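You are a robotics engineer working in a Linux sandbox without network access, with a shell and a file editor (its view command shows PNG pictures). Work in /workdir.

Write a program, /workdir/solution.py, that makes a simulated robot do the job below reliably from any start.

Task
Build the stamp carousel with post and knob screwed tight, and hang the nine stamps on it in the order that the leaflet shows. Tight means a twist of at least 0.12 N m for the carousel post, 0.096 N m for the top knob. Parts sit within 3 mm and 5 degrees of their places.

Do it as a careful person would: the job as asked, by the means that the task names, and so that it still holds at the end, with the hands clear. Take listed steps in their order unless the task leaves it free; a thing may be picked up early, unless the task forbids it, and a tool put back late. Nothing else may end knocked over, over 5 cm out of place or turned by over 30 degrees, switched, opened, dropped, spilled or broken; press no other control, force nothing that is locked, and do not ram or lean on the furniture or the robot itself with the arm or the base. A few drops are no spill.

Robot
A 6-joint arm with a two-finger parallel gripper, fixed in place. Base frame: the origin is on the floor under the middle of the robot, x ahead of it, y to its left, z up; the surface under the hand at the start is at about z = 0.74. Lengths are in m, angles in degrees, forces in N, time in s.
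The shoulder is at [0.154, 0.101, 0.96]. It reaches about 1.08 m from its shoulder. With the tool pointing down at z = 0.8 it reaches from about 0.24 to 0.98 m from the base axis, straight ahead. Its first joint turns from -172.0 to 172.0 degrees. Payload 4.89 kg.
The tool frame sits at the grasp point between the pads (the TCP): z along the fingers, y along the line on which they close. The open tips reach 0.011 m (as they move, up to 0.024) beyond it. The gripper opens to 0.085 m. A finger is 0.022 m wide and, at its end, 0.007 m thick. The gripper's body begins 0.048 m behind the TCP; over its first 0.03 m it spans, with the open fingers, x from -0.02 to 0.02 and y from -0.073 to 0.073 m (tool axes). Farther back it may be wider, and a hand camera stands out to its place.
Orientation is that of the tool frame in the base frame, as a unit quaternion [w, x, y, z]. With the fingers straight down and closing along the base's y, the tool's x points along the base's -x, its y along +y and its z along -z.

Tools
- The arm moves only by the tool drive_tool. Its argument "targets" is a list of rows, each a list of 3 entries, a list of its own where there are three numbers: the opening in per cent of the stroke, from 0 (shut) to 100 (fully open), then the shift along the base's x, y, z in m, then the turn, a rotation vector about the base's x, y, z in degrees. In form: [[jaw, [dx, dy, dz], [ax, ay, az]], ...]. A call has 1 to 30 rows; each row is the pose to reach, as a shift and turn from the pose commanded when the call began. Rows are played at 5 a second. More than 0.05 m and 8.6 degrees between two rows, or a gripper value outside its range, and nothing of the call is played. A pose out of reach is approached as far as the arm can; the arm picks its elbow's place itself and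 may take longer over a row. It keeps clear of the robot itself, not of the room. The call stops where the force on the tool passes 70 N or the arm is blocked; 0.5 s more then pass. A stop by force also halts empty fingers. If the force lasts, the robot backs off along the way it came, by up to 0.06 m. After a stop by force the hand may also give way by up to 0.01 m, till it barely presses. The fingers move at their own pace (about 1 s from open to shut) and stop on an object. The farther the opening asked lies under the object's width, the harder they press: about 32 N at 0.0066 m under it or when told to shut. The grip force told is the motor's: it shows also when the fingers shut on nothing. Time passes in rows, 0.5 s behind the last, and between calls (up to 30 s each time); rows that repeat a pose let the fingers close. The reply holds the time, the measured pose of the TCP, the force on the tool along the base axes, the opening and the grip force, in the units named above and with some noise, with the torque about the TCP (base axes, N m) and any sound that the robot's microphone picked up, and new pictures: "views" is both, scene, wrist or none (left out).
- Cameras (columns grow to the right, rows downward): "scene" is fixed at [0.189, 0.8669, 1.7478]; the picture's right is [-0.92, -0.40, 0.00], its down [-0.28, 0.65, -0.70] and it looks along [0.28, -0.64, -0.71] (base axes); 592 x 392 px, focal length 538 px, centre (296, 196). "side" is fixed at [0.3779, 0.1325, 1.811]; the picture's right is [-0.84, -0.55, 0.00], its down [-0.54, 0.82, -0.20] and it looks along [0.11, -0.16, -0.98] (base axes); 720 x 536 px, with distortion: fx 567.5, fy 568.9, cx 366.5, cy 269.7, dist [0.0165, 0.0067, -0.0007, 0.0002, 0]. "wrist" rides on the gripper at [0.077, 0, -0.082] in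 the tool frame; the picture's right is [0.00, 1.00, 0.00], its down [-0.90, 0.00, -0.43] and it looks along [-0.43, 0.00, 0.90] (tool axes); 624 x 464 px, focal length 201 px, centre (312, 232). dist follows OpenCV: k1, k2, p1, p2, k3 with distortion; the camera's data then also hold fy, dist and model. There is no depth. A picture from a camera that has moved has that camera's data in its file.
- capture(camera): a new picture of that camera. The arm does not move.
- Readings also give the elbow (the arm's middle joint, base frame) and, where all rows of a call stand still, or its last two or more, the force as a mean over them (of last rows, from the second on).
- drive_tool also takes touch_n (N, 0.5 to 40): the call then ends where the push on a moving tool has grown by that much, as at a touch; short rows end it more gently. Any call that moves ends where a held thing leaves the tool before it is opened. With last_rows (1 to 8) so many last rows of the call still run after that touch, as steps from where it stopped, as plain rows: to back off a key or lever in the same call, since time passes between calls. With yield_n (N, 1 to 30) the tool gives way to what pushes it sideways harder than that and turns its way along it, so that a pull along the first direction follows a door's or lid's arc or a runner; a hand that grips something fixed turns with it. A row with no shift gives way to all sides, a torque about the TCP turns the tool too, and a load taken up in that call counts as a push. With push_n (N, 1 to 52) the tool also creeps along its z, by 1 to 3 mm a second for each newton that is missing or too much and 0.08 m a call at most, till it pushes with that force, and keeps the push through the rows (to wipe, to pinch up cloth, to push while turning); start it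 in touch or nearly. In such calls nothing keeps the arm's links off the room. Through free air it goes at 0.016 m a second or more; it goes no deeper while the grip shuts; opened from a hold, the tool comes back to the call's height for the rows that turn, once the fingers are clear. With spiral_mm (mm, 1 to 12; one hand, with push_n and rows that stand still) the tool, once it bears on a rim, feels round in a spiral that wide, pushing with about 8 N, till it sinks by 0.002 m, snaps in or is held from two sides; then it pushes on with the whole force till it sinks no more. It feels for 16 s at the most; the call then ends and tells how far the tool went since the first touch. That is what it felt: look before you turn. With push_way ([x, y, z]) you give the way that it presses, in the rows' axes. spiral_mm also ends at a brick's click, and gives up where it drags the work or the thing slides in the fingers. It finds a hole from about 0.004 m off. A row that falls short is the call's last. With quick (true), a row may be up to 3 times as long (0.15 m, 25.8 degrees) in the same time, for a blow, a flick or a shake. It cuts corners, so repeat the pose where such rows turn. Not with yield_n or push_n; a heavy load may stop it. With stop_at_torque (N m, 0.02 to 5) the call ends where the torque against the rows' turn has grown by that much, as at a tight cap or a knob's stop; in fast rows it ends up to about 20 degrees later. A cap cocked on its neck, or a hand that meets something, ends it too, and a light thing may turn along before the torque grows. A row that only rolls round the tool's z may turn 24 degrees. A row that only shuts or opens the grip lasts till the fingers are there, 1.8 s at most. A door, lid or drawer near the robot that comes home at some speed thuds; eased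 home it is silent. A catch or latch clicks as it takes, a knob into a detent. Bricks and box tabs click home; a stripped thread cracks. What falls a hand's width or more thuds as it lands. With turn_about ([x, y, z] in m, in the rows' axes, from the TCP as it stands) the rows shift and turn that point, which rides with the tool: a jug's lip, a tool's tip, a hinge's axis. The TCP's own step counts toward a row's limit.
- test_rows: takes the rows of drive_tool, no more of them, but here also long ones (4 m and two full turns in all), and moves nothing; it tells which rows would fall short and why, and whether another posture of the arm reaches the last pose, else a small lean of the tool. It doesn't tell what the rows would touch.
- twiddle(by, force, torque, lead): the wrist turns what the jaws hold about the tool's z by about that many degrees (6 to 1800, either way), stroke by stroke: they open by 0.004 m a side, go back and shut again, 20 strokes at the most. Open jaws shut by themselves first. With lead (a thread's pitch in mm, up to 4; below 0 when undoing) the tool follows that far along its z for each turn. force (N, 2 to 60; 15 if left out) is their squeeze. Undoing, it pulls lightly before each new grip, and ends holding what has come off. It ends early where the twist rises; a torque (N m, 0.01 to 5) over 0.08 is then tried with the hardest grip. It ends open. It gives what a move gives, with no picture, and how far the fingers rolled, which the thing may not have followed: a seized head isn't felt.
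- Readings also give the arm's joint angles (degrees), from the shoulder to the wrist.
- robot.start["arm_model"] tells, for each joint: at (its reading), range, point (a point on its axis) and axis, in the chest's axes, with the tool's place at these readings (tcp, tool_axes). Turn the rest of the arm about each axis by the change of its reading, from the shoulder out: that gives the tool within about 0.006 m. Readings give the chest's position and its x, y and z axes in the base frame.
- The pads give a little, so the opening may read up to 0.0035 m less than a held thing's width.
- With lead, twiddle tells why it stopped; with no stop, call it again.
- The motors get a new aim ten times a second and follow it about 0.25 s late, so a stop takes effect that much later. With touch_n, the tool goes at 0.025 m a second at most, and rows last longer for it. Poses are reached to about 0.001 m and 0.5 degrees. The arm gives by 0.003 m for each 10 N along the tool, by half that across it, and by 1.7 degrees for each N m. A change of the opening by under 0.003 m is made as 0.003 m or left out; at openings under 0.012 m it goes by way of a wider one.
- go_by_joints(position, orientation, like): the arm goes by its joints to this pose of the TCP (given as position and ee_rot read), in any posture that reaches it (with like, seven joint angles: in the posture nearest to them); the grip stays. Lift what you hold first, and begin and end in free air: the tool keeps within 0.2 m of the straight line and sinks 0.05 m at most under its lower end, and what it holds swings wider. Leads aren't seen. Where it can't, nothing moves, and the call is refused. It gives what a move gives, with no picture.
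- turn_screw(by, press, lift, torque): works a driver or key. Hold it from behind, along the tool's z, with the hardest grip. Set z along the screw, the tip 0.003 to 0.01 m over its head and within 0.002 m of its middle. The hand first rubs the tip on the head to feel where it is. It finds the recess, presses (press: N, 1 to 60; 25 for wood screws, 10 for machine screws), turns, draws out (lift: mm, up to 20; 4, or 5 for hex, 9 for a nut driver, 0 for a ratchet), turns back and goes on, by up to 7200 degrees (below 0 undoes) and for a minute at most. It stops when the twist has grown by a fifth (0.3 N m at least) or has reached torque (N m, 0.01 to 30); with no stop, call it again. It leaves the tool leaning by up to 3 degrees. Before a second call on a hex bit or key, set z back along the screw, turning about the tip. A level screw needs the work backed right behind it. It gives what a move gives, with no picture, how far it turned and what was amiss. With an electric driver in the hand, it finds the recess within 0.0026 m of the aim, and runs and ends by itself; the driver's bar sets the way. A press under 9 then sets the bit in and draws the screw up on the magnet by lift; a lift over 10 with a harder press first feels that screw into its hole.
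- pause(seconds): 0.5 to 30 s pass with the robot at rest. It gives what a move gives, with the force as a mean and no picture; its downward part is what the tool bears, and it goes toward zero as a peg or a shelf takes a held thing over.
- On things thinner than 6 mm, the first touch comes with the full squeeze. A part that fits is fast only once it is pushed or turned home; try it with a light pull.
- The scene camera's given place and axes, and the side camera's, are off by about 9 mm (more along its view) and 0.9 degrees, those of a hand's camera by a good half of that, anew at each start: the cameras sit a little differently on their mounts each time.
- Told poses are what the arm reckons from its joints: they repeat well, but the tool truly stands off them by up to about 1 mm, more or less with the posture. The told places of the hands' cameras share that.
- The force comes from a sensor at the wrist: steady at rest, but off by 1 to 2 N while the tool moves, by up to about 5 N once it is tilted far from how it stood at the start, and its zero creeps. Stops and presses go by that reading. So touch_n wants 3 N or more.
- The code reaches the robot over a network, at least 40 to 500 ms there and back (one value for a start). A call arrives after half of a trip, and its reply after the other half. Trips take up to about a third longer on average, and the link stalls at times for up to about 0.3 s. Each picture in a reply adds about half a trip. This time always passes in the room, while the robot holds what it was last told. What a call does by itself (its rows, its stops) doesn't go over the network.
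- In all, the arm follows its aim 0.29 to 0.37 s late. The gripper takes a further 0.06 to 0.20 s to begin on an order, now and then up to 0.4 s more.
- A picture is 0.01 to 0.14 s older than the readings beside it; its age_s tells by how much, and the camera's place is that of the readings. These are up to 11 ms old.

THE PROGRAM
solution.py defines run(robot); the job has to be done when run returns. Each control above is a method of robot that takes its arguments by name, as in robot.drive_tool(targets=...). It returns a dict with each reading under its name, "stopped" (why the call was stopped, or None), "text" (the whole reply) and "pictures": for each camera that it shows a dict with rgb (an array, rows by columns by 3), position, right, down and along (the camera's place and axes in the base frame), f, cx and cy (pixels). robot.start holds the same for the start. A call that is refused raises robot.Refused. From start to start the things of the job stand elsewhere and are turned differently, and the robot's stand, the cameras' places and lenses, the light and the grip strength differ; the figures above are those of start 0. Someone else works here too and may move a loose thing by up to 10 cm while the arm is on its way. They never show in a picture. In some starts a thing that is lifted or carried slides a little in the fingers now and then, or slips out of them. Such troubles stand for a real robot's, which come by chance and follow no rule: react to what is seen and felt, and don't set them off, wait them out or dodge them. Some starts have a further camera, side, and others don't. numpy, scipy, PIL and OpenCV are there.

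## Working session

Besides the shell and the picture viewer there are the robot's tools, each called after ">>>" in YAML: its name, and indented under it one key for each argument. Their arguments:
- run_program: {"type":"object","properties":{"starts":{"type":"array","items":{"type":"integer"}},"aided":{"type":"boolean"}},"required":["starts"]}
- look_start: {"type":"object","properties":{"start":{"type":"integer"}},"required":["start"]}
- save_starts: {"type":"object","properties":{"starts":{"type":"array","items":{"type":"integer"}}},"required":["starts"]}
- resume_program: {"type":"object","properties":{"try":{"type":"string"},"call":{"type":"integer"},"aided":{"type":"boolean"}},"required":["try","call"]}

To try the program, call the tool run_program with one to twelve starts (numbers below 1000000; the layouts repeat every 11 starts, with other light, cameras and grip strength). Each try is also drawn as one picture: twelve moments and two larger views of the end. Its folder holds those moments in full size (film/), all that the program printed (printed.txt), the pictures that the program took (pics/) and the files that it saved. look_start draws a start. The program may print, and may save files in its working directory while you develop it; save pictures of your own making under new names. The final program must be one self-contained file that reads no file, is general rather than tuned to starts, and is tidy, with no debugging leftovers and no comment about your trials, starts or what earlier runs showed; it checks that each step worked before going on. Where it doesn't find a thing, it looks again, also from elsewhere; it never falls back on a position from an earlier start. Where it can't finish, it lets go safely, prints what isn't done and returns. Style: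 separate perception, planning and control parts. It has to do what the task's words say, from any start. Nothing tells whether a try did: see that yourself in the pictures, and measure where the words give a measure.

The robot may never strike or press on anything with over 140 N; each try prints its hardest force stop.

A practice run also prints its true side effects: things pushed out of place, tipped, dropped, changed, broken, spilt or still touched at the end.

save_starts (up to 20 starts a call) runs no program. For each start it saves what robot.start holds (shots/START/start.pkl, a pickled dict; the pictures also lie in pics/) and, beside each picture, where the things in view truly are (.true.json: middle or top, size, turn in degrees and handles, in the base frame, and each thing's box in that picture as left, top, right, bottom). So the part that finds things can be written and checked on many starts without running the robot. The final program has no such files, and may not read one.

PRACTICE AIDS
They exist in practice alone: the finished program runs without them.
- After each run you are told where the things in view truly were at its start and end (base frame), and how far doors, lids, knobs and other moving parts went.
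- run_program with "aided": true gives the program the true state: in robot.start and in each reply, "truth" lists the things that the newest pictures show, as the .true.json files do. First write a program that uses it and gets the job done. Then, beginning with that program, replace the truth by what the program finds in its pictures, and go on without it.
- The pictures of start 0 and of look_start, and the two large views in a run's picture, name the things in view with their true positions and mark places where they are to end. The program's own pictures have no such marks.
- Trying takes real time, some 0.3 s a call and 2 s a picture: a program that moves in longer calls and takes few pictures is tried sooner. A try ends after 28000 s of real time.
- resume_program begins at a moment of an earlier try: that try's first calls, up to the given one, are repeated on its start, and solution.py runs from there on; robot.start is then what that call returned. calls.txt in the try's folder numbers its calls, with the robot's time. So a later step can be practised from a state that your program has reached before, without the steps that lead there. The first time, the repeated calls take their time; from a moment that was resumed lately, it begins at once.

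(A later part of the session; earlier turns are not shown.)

>>> run_program:
  starts: [22,25,26,27,28,29,30,31,32]
  aided: true

```text
start 22: the program ran to its end; ended at 1386 s after 404 calls; force stops 0; side effects: none; picture: runs/015_start22/film.png
truly, at the start (base frame, m): spacer tube middle [0.712, 0.092, 0.781], turned -90.0 degrees; large slotted disc middle [0.633, 0.202, 0.756], turned -90.0 degrees; red wooden stamp middle [0.557, -0.108, 0.78], turned 58.0 degrees; orange wooden stamp middle [0.497, 0.116, 0.78], turned 59.0 degrees; yellow wooden stamp middle [0.703, -0.398, 0.753], turned 177.0 degrees; green wooden stamp middle [0.494, 0.282, 0.78], turned -44.0 degrees; blue wooden stamp middle [0.44, 0.064, 0.78], turned -35.0 degrees; small slotted disc middle [0.637, -0.223, 0.756], turned -90.0 degrees; pink wooden stamp middle [0.517, 0.221, 0.78], turned 25.0 degrees; purple wooden stamp middle [0.467, -0.27, 0.78], turned -5.0 degrees; teal wooden stamp middle [0.499, -0.078, 0.78], turned -98.0 degrees; white wooden stamp middle [0.435, 0.35, 0.78], turned -32.0 degrees; carousel post middle [0.692, -0.113, 0.835], turned -90.0 degrees; top knob middle [0.653, -0.371, 0.753], turned -159.0 degrees; carousel foot middle [0.597, 0.002, 0.761], turned -90.0 degrees; green work board middle [0.587, 0.002, 0.748], turned -90.0 degrees
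truly, at the end (base frame, m): spacer tube middle [0.596, 0.001, 0.883], turned 73.0 degrees; large slotted disc middle [0.598, 0.001, 0.838], turned -90.0 degrees; red wooden stamp middle [0.527, 0.001, 0.819], turned -32.0 degrees; orange wooden stamp middle [0.575, -0.066, 0.819], turned -20.0 degrees; yellow wooden stamp middle [0.654, -0.04, 0.819], turned -116.0 degrees; green wooden stamp middle [0.654, 0.042, 0.819], turned -110.0 degrees; blue wooden stamp middle [0.575, 0.068, 0.819], turned -52.0 degrees; small slotted disc middle [0.597, 0.001, 0.928], turned -91.0 degrees; pink wooden stamp middle [0.551, 0.001, 0.909], turned -63.0 degrees; purple wooden stamp middle [0.596, -0.046, 0.909], turned 84.0 degrees; teal wooden stamp middle [0.643, 0.0, 0.909], turned 170.0 degrees; white wooden stamp middle [0.598, 0.047, 0.909], turned 9.0 degrees; carousel post middle [0.597, 0.001, 0.857], turned -90.0 degrees; top knob middle [0.597, 0.001, 0.952], turned -118.0 degrees; carousel foot middle [0.597, 0.001, 0.761], turned -90.0 degrees; green work board middle [0.587, 0.002, 0.748], turned -90.0 degrees
The carousel is built and all nine stamps hang on it.

start 25: the program ran to its end; ended at 1406 s after 431 calls; force stops 0; side effects: none; picture: runs/015_start25/film.png
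truly, at the start (base frame, m): spacer tube middle [0.641, 0.104, 0.781], turned -158.0 degrees; large slotted disc middle [0.792, 0.217, 0.756], turned -138.0 degrees; red wooden stamp middle [0.885, -0.119, 0.78], turned 111.0 degrees; orange wooden stamp middle [0.647, 0.054, 0.78], turned 149.0 degrees; yellow wooden stamp middle [0.65, -0.115, 0.78], turned 109.0 degrees; green wooden stamp middle [0.602, 0.247, 0.78], turned 176.0 degrees; blue wooden stamp middle [0.595, -0.17, 0.78], turned 168.0 degrees; small slotted disc middle [0.704, -0.216, 0.756], turned -12.0 degrees; pink wooden stamp middle [0.593, 0.145, 0.78], turned -137.0 degrees; purple wooden stamp middle [0.732, -0.336, 0.78], turned 155.0 degrees; teal wooden stamp middle [0.6, -0.291, 0.78], turned -134.0 degrees; white wooden stamp middle [0.6, 0.295, 0.78], turned 92.0 degrees; carousel post middle [0.842, -0.163, 0.835], turned -90.0 degrees; top knob middle [0.881, -0.32, 0.759], turned 14.0 degrees
truly, at the end (base frame, m): spacer tube middle [0.748, -0.05, 0.883], turned -108.0 degrees; large slotted disc middle [0.748, -0.05, 0.838], turned -92.0 degrees; red wooden stamp middle [0.678, -0.048, 0.819], turned 32.0 degrees; orange wooden stamp middle [0.724, -0.116, 0.819], turned 85.0 degrees; yellow wooden stamp middle [0.803, -0.093, 0.819], turned 25.0 degrees; green wooden stamp middle [0.805, -0.011, 0.819], turned 22.0 degrees; blue wooden stamp middle [0.728, 0.017, 0.819], turned 167.0 degrees; small slotted disc middle [0.748, -0.05, 0.928], turned 0.0 degrees; pink wooden stamp middle [0.702, -0.05, 0.909], turned 132.0 degrees; purple wooden stamp middle [0.747, -0.097, 0.909], turned -116.0 degrees; teal wooden stamp middle [0.794, -0.05, 0.909], turned 138.0 degrees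; white wooden stamp middle [0.748, -0.004, 0.909], turned 82.0 degrees; carousel post middle [0.747, -0.049, 0.857], turned -91.0 degrees; top knob middle [0.747, -0.049, 0.952], turned 9.0 degrees; carousel foot middle [0.747, -0.049, 0.761], turned -90.0 degrees; green work board middle [0.737, -0.048, 0.748], turned -90.0 degrees
green stamp: it slipped out of the fingers.
small disc: it slipped out of the fingers.
The carousel is built and all nine stamps hang on it.

start 26: the program ran to its end; ended at 1227 s after 398 calls; force stops 0; side effects: none; picture: runs/015_start26/film.png
truly, at the start (base frame, m): spacer tube middle [0.523, 0.273, 0.781], turned -42.0 degrees; large slotted disc middle [0.683, 0.252, 0.756], turned -90.0 degrees; red wooden stamp middle [0.486, -0.06, 0.78], turned -114.0 degrees; orange wooden stamp middle [0.537, 0.217, 0.78], turned -90.0 degrees; yellow wooden stamp middle [0.57, -0.045, 0.78], turned -117.0 degrees; green wooden stamp middle [0.527, 0.347, 0.78], turned -90.0 degrees; blue wooden stamp middle [0.759, 0.088, 0.78], turned -79.0 degrees; small slotted disc middle [0.648, -0.271, 0.756], turned -60.0 degrees; pink wooden stamp middle [0.515, 0.128, 0.78], turned 33.0 degrees; purple wooden stamp middle [0.523, -0.291, 0.78], turned -137.0 degrees; teal wooden stamp middle [0.493, 0.037, 0.78], turned -169.0 degrees; white wooden stamp middle [0.622, 0.393, 0.78], turned 165.0 degrees; carousel post middle [0.742, -0.063, 0.835], turned -90.0 degrees; top knob middle [0.781, -0.32, 0.753], turned 66.0 degrees; carousel foot middle [0.647, 0.052, 0.761], turned -90.0 degrees; green work board middle [0.637, 0.052, 0.748], turned -90.0 degrees
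truly, at the end (base frame, m): spacer tube middle [0.646, 0.051, 0.883], turned -37.0 degrees; large slotted disc middle [0.647, 0.052, 0.838], turned -18.0 degrees; red wooden stamp middle [0.576, 0.051, 0.819], turned -8.0 degrees; orange wooden stamp middle [0.625, -0.015, 0.819], turned -165.0 degrees; yellow wooden stamp middle [0.703, 0.01, 0.819], turned -23.0 degrees; green wooden stamp middle [0.703, 0.092, 0.819], turned -158.0 degrees; small slotted disc middle [0.646, 0.051, 0.928], turned -90.0 degrees; pink wooden stamp middle [0.599, 0.052, 0.909], turned -57.0 degrees; purple wooden stamp middle [0.646, 0.005, 0.909], turned -34.0 degrees; teal wooden stamp middle [0.692, 0.051, 0.909], turned 101.0 degrees; white wooden stamp middle [0.646, 0.097, 0.909], turned 121.0 degrees; carousel post middle [0.647, 0.052, 0.857], turned -75.0 degrees; top knob middle [0.647, 0.052, 0.952], turned 49.0 degrees; carousel foot middle [0.647, 0.052, 0.761], turned -90.0 degrees; green work board middle [0.637, 0.052, 0.748], turned -90.0 degrees
purple stamp: it slipped out of the fingers.
The carousel is built and all nine stamps hang on it.

start 27: the program ran to its end; ended at 1199 s after 383 calls; force stops 0; side effects: none; picture: runs/015_start27/film.png
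truly, at the start (base frame, m): spacer tube middle [0.494, 0.1, 0.781], turned -140.0 degrees; large slotted disc middle [0.683, 0.152, 0.756], turned -90.0 degrees; red wooden stamp middle [0.487, -0.226, 0.78], turned -72.0 degrees; orange wooden stamp middle [0.524, 0.156, 0.78], turned -94.0 degrees; yellow wooden stamp middle [0.664, -0.45, 0.753], turned 11.0 degrees; green wooden stamp middle [0.563, 0.266, 0.78], turned 167.0 degrees; blue wooden stamp middle [0.545, 0.001, 0.78], turned 26.0 degrees; small slotted disc middle [0.524, -0.39, 0.756], turned 46.0 degrees; pink wooden stamp middle [0.552, 0.066, 0.78], turned 51.0 degrees; purple wooden stamp middle [0.784, -0.31, 0.78], turned -105.0 degrees; teal wooden stamp middle [0.772, -0.116, 0.78], turned -92.0 degrees; white wooden stamp middle [0.695, 0.29, 0.78], turned -65.0 degrees; carousel post middle [0.742, -0.163, 0.835], turned -90.0 degrees; top knob middle [0.543, -0.167, 0.759], turned 90.0 degrees; carousel foot middle [0.647, -0.048, 0.761], turned -90.0 degrees; green work board middle [0.637, -0.048, 0.748], turned -90.0 degrees
truly, at the end (base frame, m): spacer tube middle [0.647, -0.048, 0.883], turned -30.0 degrees; large slotted disc middle [0.647, -0.049, 0.838], turned -96.0 degrees; red wooden stamp middle [0.577, -0.042, 0.819], turned -153.0 degrees; orange wooden stamp middle [0.619, -0.113, 0.819], turned -176.0 degrees; yellow wooden stamp middle [0.699, -0.095, 0.819], turned -31.0 degrees; green wooden stamp middle [0.707, -0.013, 0.819], turned 90.0 degrees; blue wooden stamp middle [0.631, 0.019, 0.819], turned 101.0 degrees; small slotted disc middle [0.647, -0.049, 0.928], turned 91.0 degrees; pink wooden stamp middle [0.601, -0.05, 0.909], turned -38.0 degrees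; purple wooden stamp middle [0.647, -0.095, 0.909], turned -13.0 degrees; teal wooden stamp middle [0.693, -0.048, 0.909], turned 147.0 degrees; white wooden stamp middle [0.646, -0.003, 0.909], turned -116.0 degrees; carousel post middle [0.647, -0.049, 0.857], turned -78.0 degrees; top knob middle [0.647, -0.049, 0.952], turned 84.0 degrees; carousel foot middle [0.647, -0.049, 0.761], turned -90.0 degrees; green work board middle [0.637, -0.048, 0.748], turned -90.0 degrees
small disc: it slipped out of the fingers.
The carousel is built and all nine stamps hang on it.

start 28: the program ran to its end; ended at 1070 s after 331 calls; force stops 0; side effects: none; picture: runs/015_start28/film.png
truly, at the start (base frame, m): spacer tube middle [0.862, 0.042, 0.781], turned -90.0 degrees; large slotted disc middle [0.817, 0.19, 0.756], turned -4.0 degrees; red wooden stamp middle [0.662, -0.151, 0.78], turned -149.0 degrees; orange wooden stamp middle [0.61, 0.172, 0.78], turned 23.0 degrees; yellow wooden stamp middle [0.862, -0.11, 0.78], turned -36.0 degrees; green wooden stamp middle [0.818, 0.06, 0.78], turned -113.0 degrees; blue wooden stamp middle [0.658, -0.257, 0.78], turned 59.0 degrees; small slotted disc middle [0.787, -0.273, 0.756], turned -90.0 degrees; pink wooden stamp middle [0.658, 0.198, 0.78], turned -2.0 degrees; purple wooden stamp middle [0.586, -0.334, 0.78], turned 71.0 degrees; teal wooden stamp middle [0.65, -0.01, 0.78], turned -158.0 degrees; white wooden stamp middle [0.695, 0.27, 0.78], turned -90.0 degrees; carousel post middle [0.842, -0.163, 0.835], turned -90.0 degrees; top knob middle [0.874, -0.393, 0.759], turned -145.0 degrees
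truly, at the end (base frame, m): spacer tube middle [0.746, -0.048, 0.883], turned -92.0 degrees; large slotted disc middle [0.746, -0.048, 0.838], turned 52.0 degrees; red wooden stamp middle [0.676, -0.046, 0.819], turned 136.0 degrees; orange wooden stamp middle [0.723, -0.114, 0.819], turned 108.0 degrees; yellow wooden stamp middle [0.802, -0.091, 0.819], turned -27.0 degrees; green wooden stamp middle [0.804, -0.009, 0.819], turned -109.0 degrees; blue wooden stamp middle [0.727, 0.019, 0.819], turned 71.0 degrees; small slotted disc middle [0.746, -0.048, 0.928], turned -92.0 degrees; pink wooden stamp middle [0.699, -0.047, 0.909], turned -93.0 degrees; purple wooden stamp middle [0.745, -0.094, 0.909], turned 160.0 degrees; teal wooden stamp middle [0.792, -0.049, 0.909], turned 97.0 degrees; white wooden stamp middle [0.748, -0.002, 0.909], turned -137.0 degrees; carousel post middle [0.747, -0.048, 0.857], turned -75.0 degrees; top knob middle [0.747, -0.048, 0.952], turned -146.0 degrees; carousel foot middle [0.747, -0.048, 0.761], turned -90.0 degrees; green work board middle [0.737, -0.048, 0.748], turned -90.0 degrees
The carousel is built and all nine stamps hang on it.

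start 29: the program ran to its end; ended at 1542 s after 482 calls; force stops 0; side effects: none; picture: runs/015_start29/film.png
truly, at the start (base frame, m): spacer tube middle [0.854, 0.139, 0.781], turned -171.0 degrees; large slotted disc middle [0.788, 0.31, 0.756], turned -71.0 degrees; red wooden stamp middle [0.836, -0.349, 0.753], turned -170.0 degrees; orange wooden stamp middle [0.597, 0.202, 0.78], turned -35.0 degrees; yellow wooden stamp middle [0.632, -0.086, 0.78], turned 116.0 degrees; green wooden stamp middle [0.627, 0.347, 0.78], turned -90.0 degrees; blue wooden stamp middle [0.72, -0.352, 0.753], turned -177.0 degrees; small slotted disc middle [0.749, -0.201, 0.756], turned -6.0 degrees; pink wooden stamp middle [0.631, 0.269, 0.78], turned -114.0 degrees; purple wooden stamp middle [0.656, -0.342, 0.753], turned -2.0 degrees; teal wooden stamp middle [0.619, 0.045, 0.78], turned -98.0 degrees; white wooden stamp middle [0.625, 0.111, 0.78], turned 32.0 degrees; carousel post middle [0.842, -0.063, 0.835], turned -90.0 degrees; top knob middle [0.867, 0.03, 0.759], turned -21.0 degrees; carousel foot middle [0.747, 0.052, 0.761], turned -90.0 degrees; green work board middle [0.737, 0.052, 0.748], turned -90.0 degrees
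truly, at the end (base frame, m): spacer tube middle [0.747, 0.051, 0.883], turned 176.0 degrees; large slotted disc middle [0.748, 0.052, 0.838], turned -25.0 degrees; red wooden stamp middle [0.678, 0.059, 0.819], turned -174.0 degrees; orange wooden stamp middle [0.718, -0.013, 0.819], turned -120.0 degrees; yellow wooden stamp middle [0.799, 0.003, 0.819], turned -149.0 degrees; green wooden stamp middle [0.808, 0.085, 0.819], turned -119.0 degrees; blue wooden stamp middle [0.734, 0.12, 0.819], turned -157.0 degrees; small slotted disc middle [0.748, 0.052, 0.928], turned 1.0 degrees; pink wooden stamp middle [0.701, 0.051, 0.909], turned -23.0 degrees; purple wooden stamp middle [0.749, 0.005, 0.909], turned -8.0 degrees; teal wooden stamp middle [0.794, 0.053, 0.909], turned -170.0 degrees; white wooden stamp middle [0.747, 0.098, 0.909], turned 115.0 degrees; carousel post middle [0.748, 0.052, 0.857], turned -76.0 degrees; top knob middle [0.748, 0.052, 0.952], turned 92.0 degrees; carousel foot middle [0.748, 0.052, 0.761], turned -90.0 degrees; green work board middle [0.737, 0.052, 0.748], turned -90.0 degrees
knob: the fingers did not close on it.
The carousel is built and all nine stamps hang on it.

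start 30: the program ran to its end; ended at 402 s after 133 calls; force stops 0; side effects: none; picture: runs/015_start30/film.png
truly, at the start (base frame, m): spacer tube middle [0.862, 0.042, 0.781], turned -90.0 degrees; large slotted disc middle [0.783, 0.152, 0.756], turned -90.0 degrees; red wooden stamp middle [0.591, -0.169, 0.78], turned 169.0 degrees; orange wooden stamp middle [0.608, 0.051, 0.78], turned -60.0 degrees; yellow wooden stamp middle [0.679, -0.184, 0.78], turned 149.0 degrees; green wooden stamp middle [0.657, 0.079, 0.78], turned 104.0 degrees; blue wooden stamp middle [0.597, -0.002, 0.78], turned -146.0 degrees; small slotted disc middle [0.787, -0.273, 0.756], turned -90.0 degrees; pink wooden stamp middle [0.663, 0.132, 0.78], turned 73.0 degrees; purple wooden stamp middle [0.844, -0.451, 0.753], turned 6.0 degrees; teal wooden stamp middle [0.885, -0.179, 0.78], turned -29.0 degrees; white wooden stamp middle [0.81, 0.354, 0.753], turned -179.0 degrees; carousel post middle [0.842, -0.163, 0.835], turned -90.0 degrees; top knob middle [0.639, -0.378, 0.759], turned 106.0 degrees
truly, at the end (base frame, m): spacer tube middle [0.862, 0.042, 0.781], turned -90.0 degrees; large slotted disc middle [0.783, 0.152, 0.756], turned -90.0 degrees; red wooden stamp middle [0.591, -0.169, 0.78], turned 169.0 degrees; orange wooden stamp middle [0.608, 0.051, 0.78], turned -60.0 degrees; yellow wooden stamp middle [0.679, -0.184, 0.78], turned 149.0 degrees; green wooden stamp middle [0.657, 0.079, 0.78], turned 104.0 degrees; blue wooden stamp middle [0.597, -0.002, 0.78], turned -146.0 degrees; small slotted disc middle [0.787, -0.273, 0.756], turned -90.0 degrees; pink wooden stamp middle [0.663, 0.132, 0.78], turned 73.0 degrees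; purple wooden stamp middle [0.844, -0.451, 0.753], turned 6.0 degrees; teal wooden stamp middle [0.885, -0.179, 0.78], turned -29.0 degrees; white wooden stamp middle [0.81, 0.354, 0.753], turned -179.0 degrees; carousel post middle [0.842, -0.163, 0.835], turned -90.0 degrees; top knob middle [0.639, -0.378, 0.759], turned 106.0 degrees; carousel foot middle [0.747, -0.048, 0.761], turned -90.0 degrees; green work board middle [0.737, -0.048, 0.748], turned -90.0 degrees
post: there is no room to take it.
post: there is no room to take it.
post: there is no room to take it.
post: there is no room to take it.
post: there is no room to take it.
post: there is no room to take it.
Not done: post, large disc, blue stamp, green stamp, yellow stamp, orange stamp, red stamp, spacer, small disc, knob, white stamp, teal stamp, purple stamp, pink stamp.

start 31: the program ran to its end; ended at 1230 s after 393 calls; force stops 0; side effects: none; picture: runs/015_start31/film.png
truly, at the start (base frame, m): spacer tube middle [0.862, 0.042, 0.781], turned -90.0 degrees; large slotted disc middle [0.783, 0.152, 0.756], turned -90.0 degrees; red wooden stamp middle [0.632, -0.084, 0.78], turned -39.0 degrees; orange wooden stamp middle [0.638, 0.042, 0.78], turned -41.0 degrees; yellow wooden stamp middle [0.679, -0.337, 0.78], turned -101.0 degrees; green wooden stamp middle [0.627, 0.247, 0.78], turned -90.0 degrees; blue wooden stamp middle [0.871, -0.008, 0.78], turned -2.0 degrees; small slotted disc middle [0.834, -0.259, 0.756], turned 0.0 degrees; pink wooden stamp middle [0.612, 0.142, 0.78], turned 169.0 degrees; purple wooden stamp middle [0.69, -0.243, 0.78], turned -85.0 degrees; teal wooden stamp middle [0.588, 0.093, 0.78], turned 83.0 degrees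; white wooden stamp middle [0.67, 0.345, 0.753], turned 3.0 degrees; carousel post middle [0.842, -0.163, 0.835], turned -90.0 degrees; top knob middle [0.889, -0.384, 0.759], turned 106.0 degrees; carousel foot middle [0.747, -0.048, 0.761], turned -90.0 degrees; green work board middle [0.737, -0.048, 0.748], turned -90.0 degrees
truly, at the end (base frame, m): spacer tube middle [0.748, -0.048, 0.883], turned 6.0 degrees; large slotted disc middle [0.748, -0.049, 0.838], turned -98.0 degrees; red wooden stamp middle [0.678, -0.039, 0.819], turned -108.0 degrees; orange wooden stamp middle [0.716, -0.112, 0.819], turned -126.0 degrees; yellow wooden stamp middle [0.797, -0.097, 0.819], turned -101.0 degrees; green wooden stamp middle [0.809, -0.016, 0.819], turned -166.0 degrees; blue wooden stamp middle [0.735, 0.02, 0.819], turned 58.0 degrees; small slotted disc middle [0.748, -0.049, 0.928], turned -1.0 degrees; pink wooden stamp middle [0.702, -0.048, 0.909], turned -101.0 degrees; purple wooden stamp middle [0.746, -0.095, 0.909], turned -175.0 degrees; teal wooden stamp middle [0.794, -0.05, 0.909], turned -11.0 degrees; white wooden stamp middle [0.749, -0.002, 0.909], turned 4.0 degrees; carousel post middle [0.747, -0.049, 0.857], turned -90.0 degrees; top knob middle [0.747, -0.049, 0.952], turned 113.0 degrees; carousel foot middle [0.747, -0.049, 0.761], turned -91.0 degrees; green work board middle [0.737, -0.049, 0.748], turned -90.0 degrees
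yellow stamp: it slipped out of the fingers.
The carousel is built and all nine stamps hang on it.

start 32: the program ran to its end; ended at 1129 s after 372 calls; force stops 0; side effects: none; picture: runs/015_start32/film.png
truly, at the start (base frame, m): spacer tube middle [0.912, -0.008, 0.781], turned -90.0 degrees; large slotted disc middle [0.833, 0.102, 0.756], turned -90.0 degrees; red wooden stamp middle [0.92, -0.287, 0.78], turned -24.0 degrees; orange wooden stamp middle [0.712, 0.029, 0.78], turned -146.0 degrees; yellow wooden stamp middle [0.659, -0.301, 0.78], turned 99.0 degrees; green wooden stamp middle [0.649, 0.216, 0.78], turned -115.0 degrees; blue wooden stamp middle [0.908, -0.433, 0.78], turned -84.0 degrees; small slotted disc middle [0.784, -0.268, 0.756], turned -6.0 degrees; pink wooden stamp middle [0.668, 0.15, 0.78], turned -36.0 degrees; purple wooden stamp middle [0.688, -0.231, 0.78], turned -84.0 degrees; teal wooden stamp middle [0.672, -0.177, 0.78], turned -163.0 degrees; white wooden stamp middle [0.741, 0.234, 0.78], turned 24.0 degrees; carousel post middle [0.892, -0.213, 0.835], turned -90.0 degrees; top knob middle [0.935, -0.366, 0.759], turned -79.0 degrees
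truly, at the end (base frame, m): spacer tube middle [0.796, -0.098, 0.883], turned 73.0 degrees; large slotted disc middle [0.797, -0.098, 0.838], turned -89.0 degrees; red wooden stamp middle [0.726, -0.099, 0.819], turned -84.0 degrees; orange wooden stamp middle [0.776, -0.165, 0.819], turned 136.0 degrees; yellow wooden stamp middle [0.854, -0.139, 0.819], turned -162.0 degrees; green wooden stamp middle [0.853, -0.057, 0.819], turned 177.0 degrees; blue wooden stamp middle [0.774, -0.032, 0.819], turned -7.0 degrees; small slotted disc middle [0.797, -0.098, 0.928], turned -90.0 degrees; pink wooden stamp middle [0.751, -0.097, 0.909], turned -126.0 degrees; purple wooden stamp middle [0.796, -0.144, 0.909], turned 7.0 degrees; teal wooden stamp middle [0.843, -0.099, 0.909], turned 106.0 degrees; white wooden stamp middle [0.797, -0.051, 0.909], turned -22.0 degrees; carousel post middle [0.797, -0.098, 0.857], turned -74.0 degrees; top knob middle [0.797, -0.098, 0.952], turned -76.0 degrees; carousel foot middle [0.797, -0.098, 0.761], turned -90.0 degrees; green work board middle [0.787, -0.098, 0.748], turned -90.0 degrees
The carousel is built and all nine stamps hang on it.
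```

```bash
cd /workdir && for s in 27 29 31; do echo "#### $s"; grep -h "==\|turn large\|RECOVER\|twiddle\|wrench" runs/015_start$s/log.txt | cut -c1-110 | awk '{ $1=""; print }' | tr '\n' ';' | sed 's/ c[0-9]* p[0-9]* / /g; s/turn large disc//g' | cut -c1-2300; echo; done; tail -12 runs/015_start30/log.txt | cut -c1-200
```

```text
#### 27
 == post; wrench False [0.646, -0.049, 0.928, -179.999, -0.802]; twiddle None [0.6469, -0.0485, 0.9196] [0.4, -0.3, 0.0] 0.0156 540.0 []; twiddle None [0.6468, -0.0487, 0.9187] [1.1, -0.1, -0.1] 0.0156 540.0 []; twiddle None [0.6464, -0.0484, 0.9201] [0.8, 0.2, 0.4] 0.0156 the twist at the wrist rose to; wrench True [0.638, -0.05, 0.829, 9.289, 38.194]; == large disc;  0 7.2 true 7; == blue stamp;  1 -0.4 true 0; == green stamp;  2 -0.5 true -1; == yellow stamp;  3 -0.5 true -1; == orange stamp;  4 -0.5 true 0; == red stamp;  5 0.5 true 0; == spacer;  5 0.5 true 0; == small disc; RECOVER <run_path>.Trouble: it slipped out of the fingers ['mount_small_disc', 'slip_on', 'tra;  5 0.4 true 0; == small disc;  5 0.4 true 0; == knob; wrench False [0.647, -0.049, 0.978, -45.035, -2.599]; twiddle None [0.647, -0.0489, 0.9701] [0.9, -0.1, 0.2] 0.044 540.0 []; twiddle None [0.6469, -0.0488, 0.9699] [0.6, 0.0, 0.4] 0.044 540.0 []; twiddle None [0.6465, -0.0488, 0.9695] [0.5, -0.2, 0.3] 0.044 540.0 []; twiddle None [0.647, -0.0491, 0.9704] [0.7, -0.4, 0.3] 0.044 the twist at the wrist rose to;  5 -5.5 true -6; == white stamp;  5 -5.6 true -6; == teal stamp;  5 -5.8 true -6; == purple stamp;  5 -5.6 true -6; == pink stamp;  5 -5.6 true -6;  5 -5.4 true -6;

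#### 29
 == post; wrench False [0.747, 0.052, 0.925, -179.885, 0.115]; twiddle None [0.7472, 0.0522, 0.919] [-0.1, 0.1, -0.2] 0.0161 540.0 []; twiddle None [0.7476, 0.0523, 0.9182] [-0.5, -0.3, 0.1] 0.0161 540.0 []; twiddle None [0.7475, 0.0522, 0.92] [-0.8, -0.3, 1.2] 0.0168 it turns too hard, or the strok; wrench True [0.742, 0.045, 0.828, 54.462, 37.814]; == large disc;  0 0.0 true 0; == blue stamp;  1 0.2 true 0; == green stamp;  2 -0.9 true -1; == yellow stamp;  3 -1.0 true -1; == orange stamp;  4 -0.6 true -1; == red stamp;  5 -0.9 true -1; == spacer;  5 -1.0 true -1; == small disc;  5 -0.9 true -1; == knob; RECOVER <run_path>.Trouble: the fingers did not close on it ['mount_knob', 'screw_on', 'fetch';  5 -0.8 true -1; == knob; wrench False [0.749, 0.05, 0.977, -89.657, -3.405]; twiddle None [0.7479, 0.052, 0.9685] [-0.4, -0.8, 0.9] 0.0441 540.0 []; twiddle None [0.7478, 0.0517, 0.9698] [-0.4, -0.8, 0.7] 0.0441 540.0 []; twiddle None [0.7477, 0.052, 0.969] [0.3, -1.0, 0.6] 0.0441 540.0 []; twiddle None [0.7478, 0.0517, 0.9692] [-0.9, -0.7, 0.5] 0.0441 the twist at the wrist rose;  5 -7.0 true -7; == white stamp;  5 -6.9 true -7; == teal stamp;  5 -6.5 true -7; == purple stamp;  5 -5.9 true -7; == pink stamp;  5 -6.8 true -7;  5 -6.9 true -7;

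#### 31
 == post; wrench False [0.748, -0.049, 0.925, -44.921, -0.679]; twiddle None [0.747, -0.0484, 0.9187] [0.3, -0.6, -1.2] 0.0156 540.0 []; twiddle None [0.7472, -0.0484, 0.9168] [0.1, 0.1, -1.6] 0.0156 540.0 []; twiddle None [0.7472, -0.0485, 0.9194] [0.5, -0.1, -1.0] 0.016 the twist at the wrist rose t; wrench True [0.74, -0.05, 0.828, 11.73, 38.165]; == large disc;  0 4.7 true 5; == blue stamp;  1 -1.0 true -1; == green stamp;  2 -1.8 true -2; == yellow stamp; RECOVER <run_path>.Trouble: it slipped out of the fingers ['hang', 'travel', 'move', '_play',;  2 -1.6 true -2; == yellow stamp;  3 -1.4 true -1; == orange stamp;  4 -1.4 true -1; == red stamp;  5 -0.6 true -1; == spacer;  5 -0.8 true -1; == small disc;  5 -1.1 true -1; == knob; wrench False [0.747, -0.052, 0.977, -89.989, -3.16]; twiddle None [0.7468, -0.0489, 0.969] [0.3, 0.0, -0.8] 0.044 540.0 []; twiddle None [0.7473, -0.0489, 0.969] [0.1, -0.1, -0.8] 0.044 540.0 []; twiddle None [0.7472, -0.0486, 0.9689] [0.5, 0.3, -0.9] 0.044 540.0 []; twiddle None [0.7475, -0.0487, 0.9691] [0.3, 0.2, -0.5] 0.0428 the twist at the wrist rose;  5 -8.0 true -8; == white stamp;  5 -8.1 true -8; == teal stamp;  5 -8.0 true -8; == purple stamp;  5 -8.4 true -8; == pink stamp;  5 -7.9 true -8;  5 -8.0 true -8;

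 279.3 c89 p39  carousel 4 True [0.7483, -0.0476, 0.7615] lean 0.0 ERR [1.3, 0.4, 0.5] tilt 0 yaw -90.0
 279.3 c89 p39 LOOK_ROUND []
 292.4 c94 p41 == post
 292.4 c94 p41 RECOVER <run_path>.Trouble: there is no room to take it ['mount_post', 'screw_on', 'fetch', 'approach', 'choose', 'restaging']
 318.3 c103 p45  carousel 4 True [0.7481, -0.0474, 0.7615] lean 0.0 ERR [1.1, 0.6, 0.5] tilt 0 yaw -90.0
 318.3 c103 p45 LOOK_ROUND []
 331.4 c108 p47 == post
 331.4 c108 p47 RECOVER <run_path>.Trouble: there is no room to take it ['mount_post', 'screw_on', 'fetch', 'approach', 'choose', 'restaging']
 357.2 c117 p51  carousel 4 True [0.7481, -0.0475, 0.7615] lean 0.0 ERR [1.1, 0.5, 0.5] tilt 0 yaw -90.0
 357.2 c117 p51 LOOK_ROUND []
 395.0 c131 p57  carousel 4 True [0.7481, -0.0475, 0.7615] lean 0.0 ERR [1.1, 0.5, 0.5] tilt 0 yaw -90.0
 401.7 c133 p57 END
```

```bash
cd /workdir; ls; wc -l src/*.py dev/*.py; cat src/a_model.py
```

```text
__pycache__
dev
pics
runs
shots
solution.py
src
start0
viz
   266 src/a_model.py
   233 src/b_view.py
   486 src/c_find.py
   337 src/d_plan.py
   104 src/e_control.py
   552 src/f_job.py
    17 dev/a1.py
    12 dev/a2.py
    21 dev/a3.py
    27 dev/a4.py
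     8 dev/data.py
    69 dev/debug.py
    24 dev/e1.py
    29 dev/e2.py
    16 dev/e3.py
    20 dev/e4.py
    31 dev/e5.py
    26 dev/e6.py
    17 dev/e7.py
    27 dev/g1.py
    10 dev/g2.py
    11 dev/g3.py
    39 dev/lib0.py
    17 dev/load.py
    33 dev/replay.py
    17 dev/show.py
    45 dev/t1.py
    40 dev/t2.py
    40 dev/t3.py
    25 dev/t4.py
    16 dev/t5.py
    19 dev/t6.py
    15 dev/t7.py
    10 dev/t8.py
    28 dev/vis0.py
     7 dev/x1.py
  2694 total
"""Builds the stamp carousel and hangs the nine stamps on it, guided by the wrist camera.

The file has five parts: the model of parts and hand, perception, planning, control and the job.
Lengths are in metres (drawings in millimetres), angles in degrees. A frame is a 4 x 4 matrix.
A hand pose is (x, y, z, yaw, pitch) of the TCP; at yaw 0 and pitch 0 the fingers point down and
the camera is on the robot's side, and a positive pitch lowers the camera's side.
"""
import contextlib
import functools
import itertools
from dataclasses import dataclass, replace

import cv2
import numpy as np
from scipy import ndimage
from scipy.spatial import cKDTree
from scipy.spatial.transform import Rotation

# ======================================================================================
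# Model: frames, parts and the hand
# ======================================================================================

MM = 1e-3
UP = np.array([0.0, 0.0, 1.0])
TABLE_HEIGHT = 0.74
BOARD_THICKNESS = 6 * MM
STROKE = 85 * MM


class Trouble(Exception):
    """A step did not work out."""


def length(vectors):
    return np.linalg.norm(vectors, axis=-1)


def unit(vectors):
    return vectors / np.maximum(length(vectors), 1e-12)[..., None]


def wrap(angle, period=360.0):
    return (angle + period / 2) % period - period / 2


def heading(angle):
    angle = np.radians(angle)
    return np.stack([np.cos(angle), np.sin(angle), np.zeros_like(angle)], -1)


def bearing(vector):
    return np.degrees(np.arctan2(vector[..., 1], vector[..., 0]))


def frame(origin, yaw=0.0, lean=0.0, spin=0.0):
    """Frames whose z leans from the vertical towards `yaw`, then spun about that z."""
    origin = np.asarray(origin, float)
    shape = np.broadcast_shapes(origin.shape[:-1], np.shape(yaw), np.shape(lean), np.shape(spin))
    angles = np.stack([np.broadcast_to(a, shape) for a in (yaw, lean, spin)], -1).reshape(-1, 3)
    result = np.zeros(shape + (4, 4))
    result[..., :3, :3] = Rotation.from_euler("ZYZ", angles, degrees=True).as_matrix().reshape(shape + (3, 3))
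    result[..., :3, 3] = origin
    result[..., 3, 3] = 1.0
    return result


def rigid(shift, rotation_vector):
    result = np.eye(4)
    result[:3, :3] = Rotation.from_rotvec(rotation_vector, degrees=True).as_matrix()
    result[:3, 3] = shift
    return result


def about(point, angle):
    """The motion that turns things about the vertical through a point."""
    return frame(point, angle) @ frame(-point)


def hand_frame(hand):
    hand = np.asarray(hand, float)
    return frame(hand[..., :3], hand[..., 3], 180.0 - hand[..., 4])


def apply(frames, points):
    return points @ np.swapaxes(frames[..., :3, :3], -1, -2) + frames[..., None, :3, 3]


def invert(one_frame):
    return np.linalg.inv(one_frame)


def lean_of(one_frame):
    return np.degrees(np.arccos(np.clip(one_frame[2, 2], -1, 1)))


def is_lying(pose):
    return 30 < lean_of(pose) < 150


def ring(radius, height, count=36):
    return radius * heading(np.arange(count) * 360.0 / count) + height * UP


class Shape:
    """A turned part, drawn as (radius, height) from its bottom to its top.

    grips: (height on the axis, how far the finger tips may pass it, width there).
    rests: the leans at which it can rest on a table. painted: the heights that bear its colour.
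    seams: (radius, height, up to what distance it shows) of the edges within the silhouette.
    """

    def __init__(self, profile, grips=(), rests=(0,), painted=(0, 999), seams=()):
        self.profile = np.array(profile, float) * MM
        self.grips = np.array(grips, float) * MM
        self.rests = rests
        self.painted, self.seams = np.array(painted) * MM, np.array(seams) * MM
        self.radius, self.height = self.profile.max(0)
        self.ends = np.outer([0, self.height], UP)
        self.rings = np.array([ring(r, z) for r, z in self.profile])
        self.sections = [i for i in range(len(self.profile) - 1) if self.profile[i + 1, 1] > self.profile[i, 1]]
        self.skin = self._skin()

    def radius_at(self, height):
        return np.interp(height, self.profile[:, 1], self.profile[:, 0], left=0, right=0)

    def rest_height(self, lean):
        """Height of the part's bottom centre above the surface on which it rests."""
        lean = np.radians(lean)
        return np.max(self.profile[:, 0] * np.sin(lean) - self.profile[:, 1] * np.cos(lean))

    def distance(self, points):
        """Distance from the part of points given in its own frame."""
        radial, height = length(points[..., :2]), points[..., 2]
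        nearest = np.full(radial.shape, np.inf)
        for i in self.sections:
            (r0, z0), (r1, z1) = self.profile[i:i + 2]
            out, over = radial - max(r0, r1), np.maximum(z0 - height, height - z1)
            gap = np.hypot(np.maximum(out, 0), np.maximum(over, 0)) + np.minimum(np.maximum(out, over), 0)
            nearest = np.minimum(nearest, gap)
        return nearest

    def outline(self, eye):
        """Points of the silhouette seen from `eye`, and the directions that lead out of it."""
        corners = np.vstack([[0, 0], self.profile, [0, self.height]])
        runs = np.diff(corners, axis=0)
        normals = unit(runs[:, ::-1] * [1, -1])
        offsets = (normals * corners[:-1]).sum(1) - normals[:, 1] * eye[2]
        points, outward = [], []
        for start, run, normal, offset in zip(corners, runs, normals, offsets):
            reach = normal[0] * length(eye[:2])
            if reach > abs(offset):
                count = max(1, int(length(run) / (2.5 * MM)))
                stations = start + run * ((np.arange(count) + 0.5) / count)[:, None]
                for side in (-1, 1):
                    way = heading(bearing(eye) + side * np.degrees(np.arccos(offset / reach)))
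                    points.append(stations[:, :1] * way + stations[:, 1:] * UP)
                    outward.append(np.tile(normal[0] * way + normal[1] * UP, (count, 1)))
        for i, (radius, height) in enumerate(self.profile):
            if runs[i, 0] * runs[i + 1, 1] > runs[i, 1] * runs[i + 1, 0] + 1e-12:
                ways = ring(1.0, 0.0, int(np.clip(radius / (0.35 * MM), 16, 150)))
                facing = normals[i:i + 2, :1] * (ways @ eye) > offsets[i:i + 2, None]
                ways = ways[facing[0] != facing[1]]
                rim = radius * ways + height * UP
                across = unit(np.cross(np.cross(UP, ways), rim - eye))
                middle = normals[i] + normals[i + 1]
                points.append(rim)
                outward.append(across * np.sign((across * (middle[0] * ways + middle[1] * UP)).sum(1))[:, None])
        return np.vstack(points), np.vstack(outward)

    def inner_edges(self, eye):
        """Points of the seams that are seen from `eye`, and the directions across them."""
        rim = np.reshape([ring(r, z) for r, z, distance in self.seams if length(eye - z * UP) < distance], (-1, 3))
        rays = rim[:, None] + np.arange(2, 120, 2)[:, None] * MM * unit(eye - rim)[:, None]
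        rim = rim[np.all(length(rays[..., :2]) > self.radius_at(rays[..., 2]), 1)]
        return rim, unit(np.cross(np.cross(UP, rim), rim - eye))

    def _skin(self):
        corners = np.vstack([[0, 0], self.profile, [0, self.height]])
        rings = []
        for start, end in zip(corners, corners[1:]):
            for radius, height in np.linspace(start, end, 1 + int(length(end - start) / (18 * MM)), endpoint=False):
                rings.append(ring(radius, height, 1 + int(radius / (2 * MM))))
        return np.vstack(rings)


class Disc(Shape):
    """A plate with a hub and keyholes round its rim; the first keyhole lies along its x."""

    PLATE = 3 * MM

    def __init__(self, radius, slots):
        super().__init__([(radius, 0), (radius, 3), (13.5, 3), (13.5, 20)], grips=[(19, 14.5, 27)])
        self.slots = slots
        self.slot_pitch = 360.0 / slots
        self.slot_radius = self.radius - 15 * MM
        mouth = np.degrees(11 * MM / self.radius)
        rim = heading(np.linspace(mouth, self.slot_pitch - mouth, 20))
        hole = heading(np.linspace(60, 300, 13))
        sides = np.array([(along, side * 5.4, 0) for along in (7, 9, 11) for side in (-1, 1)]) * MM
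        points = np.vstack([self.radius * rim, np.vstack([7.5 * MM * hole, sides]) + [self.slot_radius, 0, 0]])
        outward = np.vstack([rim, -hole, -unit(sides * [0, 1, 0])])
        turns = frame(np.zeros(3), np.arange(slots) * self.slot_pitch)
        self.edges = apply(turns, points).reshape(-1, 3) + self.PLATE * UP, apply(turns, outward).reshape(-1, 3)

    def outline(self, eye):
        """The edges of the plate's upper face, which stand out more than its silhouette."""
        points, outward = self.edges
        across = unit(np.cross(np.cross(UP, outward), points - eye))
        return points, across * np.sign((across * outward).sum(1))[:, None]


class Edge:
    """A straight edge of the board along its frame's y, with the board on the side of -x."""

    sections = ()
    height = 0.0

    def __init__(self, half_length):
        self.points = np.outer(np.arange(0.02 - half_length, half_length - 0.02, 5 * MM), [0, 1, 0])

    def outline(self, eye):
        points = self.points if eye[0] < 0 else self.points[:0]
        return points, np.tile(unit(np.array([eye[2], 0, -eye[0]])), (len(points), 1))


FOOT = Shape([(60, 0), (60, 11), (50, 14), (40, 17), (30, 20), (4, 22), (4, 30)])
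PEG = Shape([(4, 0), (4, 10)])
POST = Shape([(11, 0), (11, 60), (5, 60), (5, 170), (3, 170), (3, 178)],
             grips=[(151, 23, 10), (48, 9, 22)], rests=(0, 90), seams=[(11, 60, 300)])
LARGE_DISC = Disc(85, 5)
SMALL_DISC = Disc(61, 4)
SPACER = Shape([(11.5, 0), (11.5, 70)], grips=[(54, 11.5, 24)], rests=(0, 90))
KNOB = Shape([(9, 0), (9, 9), (15, 13), (15, 22), (11.5, 26)], grips=[(17.5, 9, 30)], rests=(0, 66, 180),
             seams=[(11.5, 26, 140)])
STAMP = Shape([(13, 0), (14, 2.5), (14, 14), (12, 14), (4.5, 23), (4.5, 44), (12.5, 53), (12.5, 64), (8, 69)],
              grips=[(58.5, 9, 25)], rests=(0, 91.5, 180), painted=(14, 69), 
              seams=[(12, 14, 175), (12.5, 64, 140), (8, 69, 140)])


@dataclass(eq=False)
class Part:
    name: str
    shape: Shape
    colour: str
    pose: np.ndarray = None
    loose: bool = True

    @property
    def middle(self):
        return self.pose[:3, 3] + self.pose[:3, 2] * self.shape.height / 2


def finger_tip(opening):
    """How far the finger tips reach beyond the TCP."""
    return np.sqrt(57 ** 2 - (opening / MM / 2 - 5.3) ** 2) * MM - 33 * MM


def hand_blocks(opening):
    """Fingers and palm as blocks in the tool frame: 2 x 2 x 2 corners each."""
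    tip, half = finger_tip(opening) / MM, opening / MM / 2
    levels = [(tip, half, half + 8, 11), (tip - 36, half, half + 14, 11), (tip - 38, half, half + 24, 19),
              (-50, 0.6 * half, half + 36, 20), (-72, 0, 62 + half / 4, 20), (-100, 0, 45, 20)]
    blocks = [[[[(x, side * y, z) for x in (-wide, wide)] for y in (inner, outer)] for z, inner, outer, wide in pair]
              for side in (-1, 1) for pair in zip(levels, levels[1:])]
    blocks.append([[[(x, y, z) for x in (-wide, wide)] for y in (-30, 30)] for z, wide in ((-48, 20), (-85, 36))])
    return np.array(blocks, float) * MM
```

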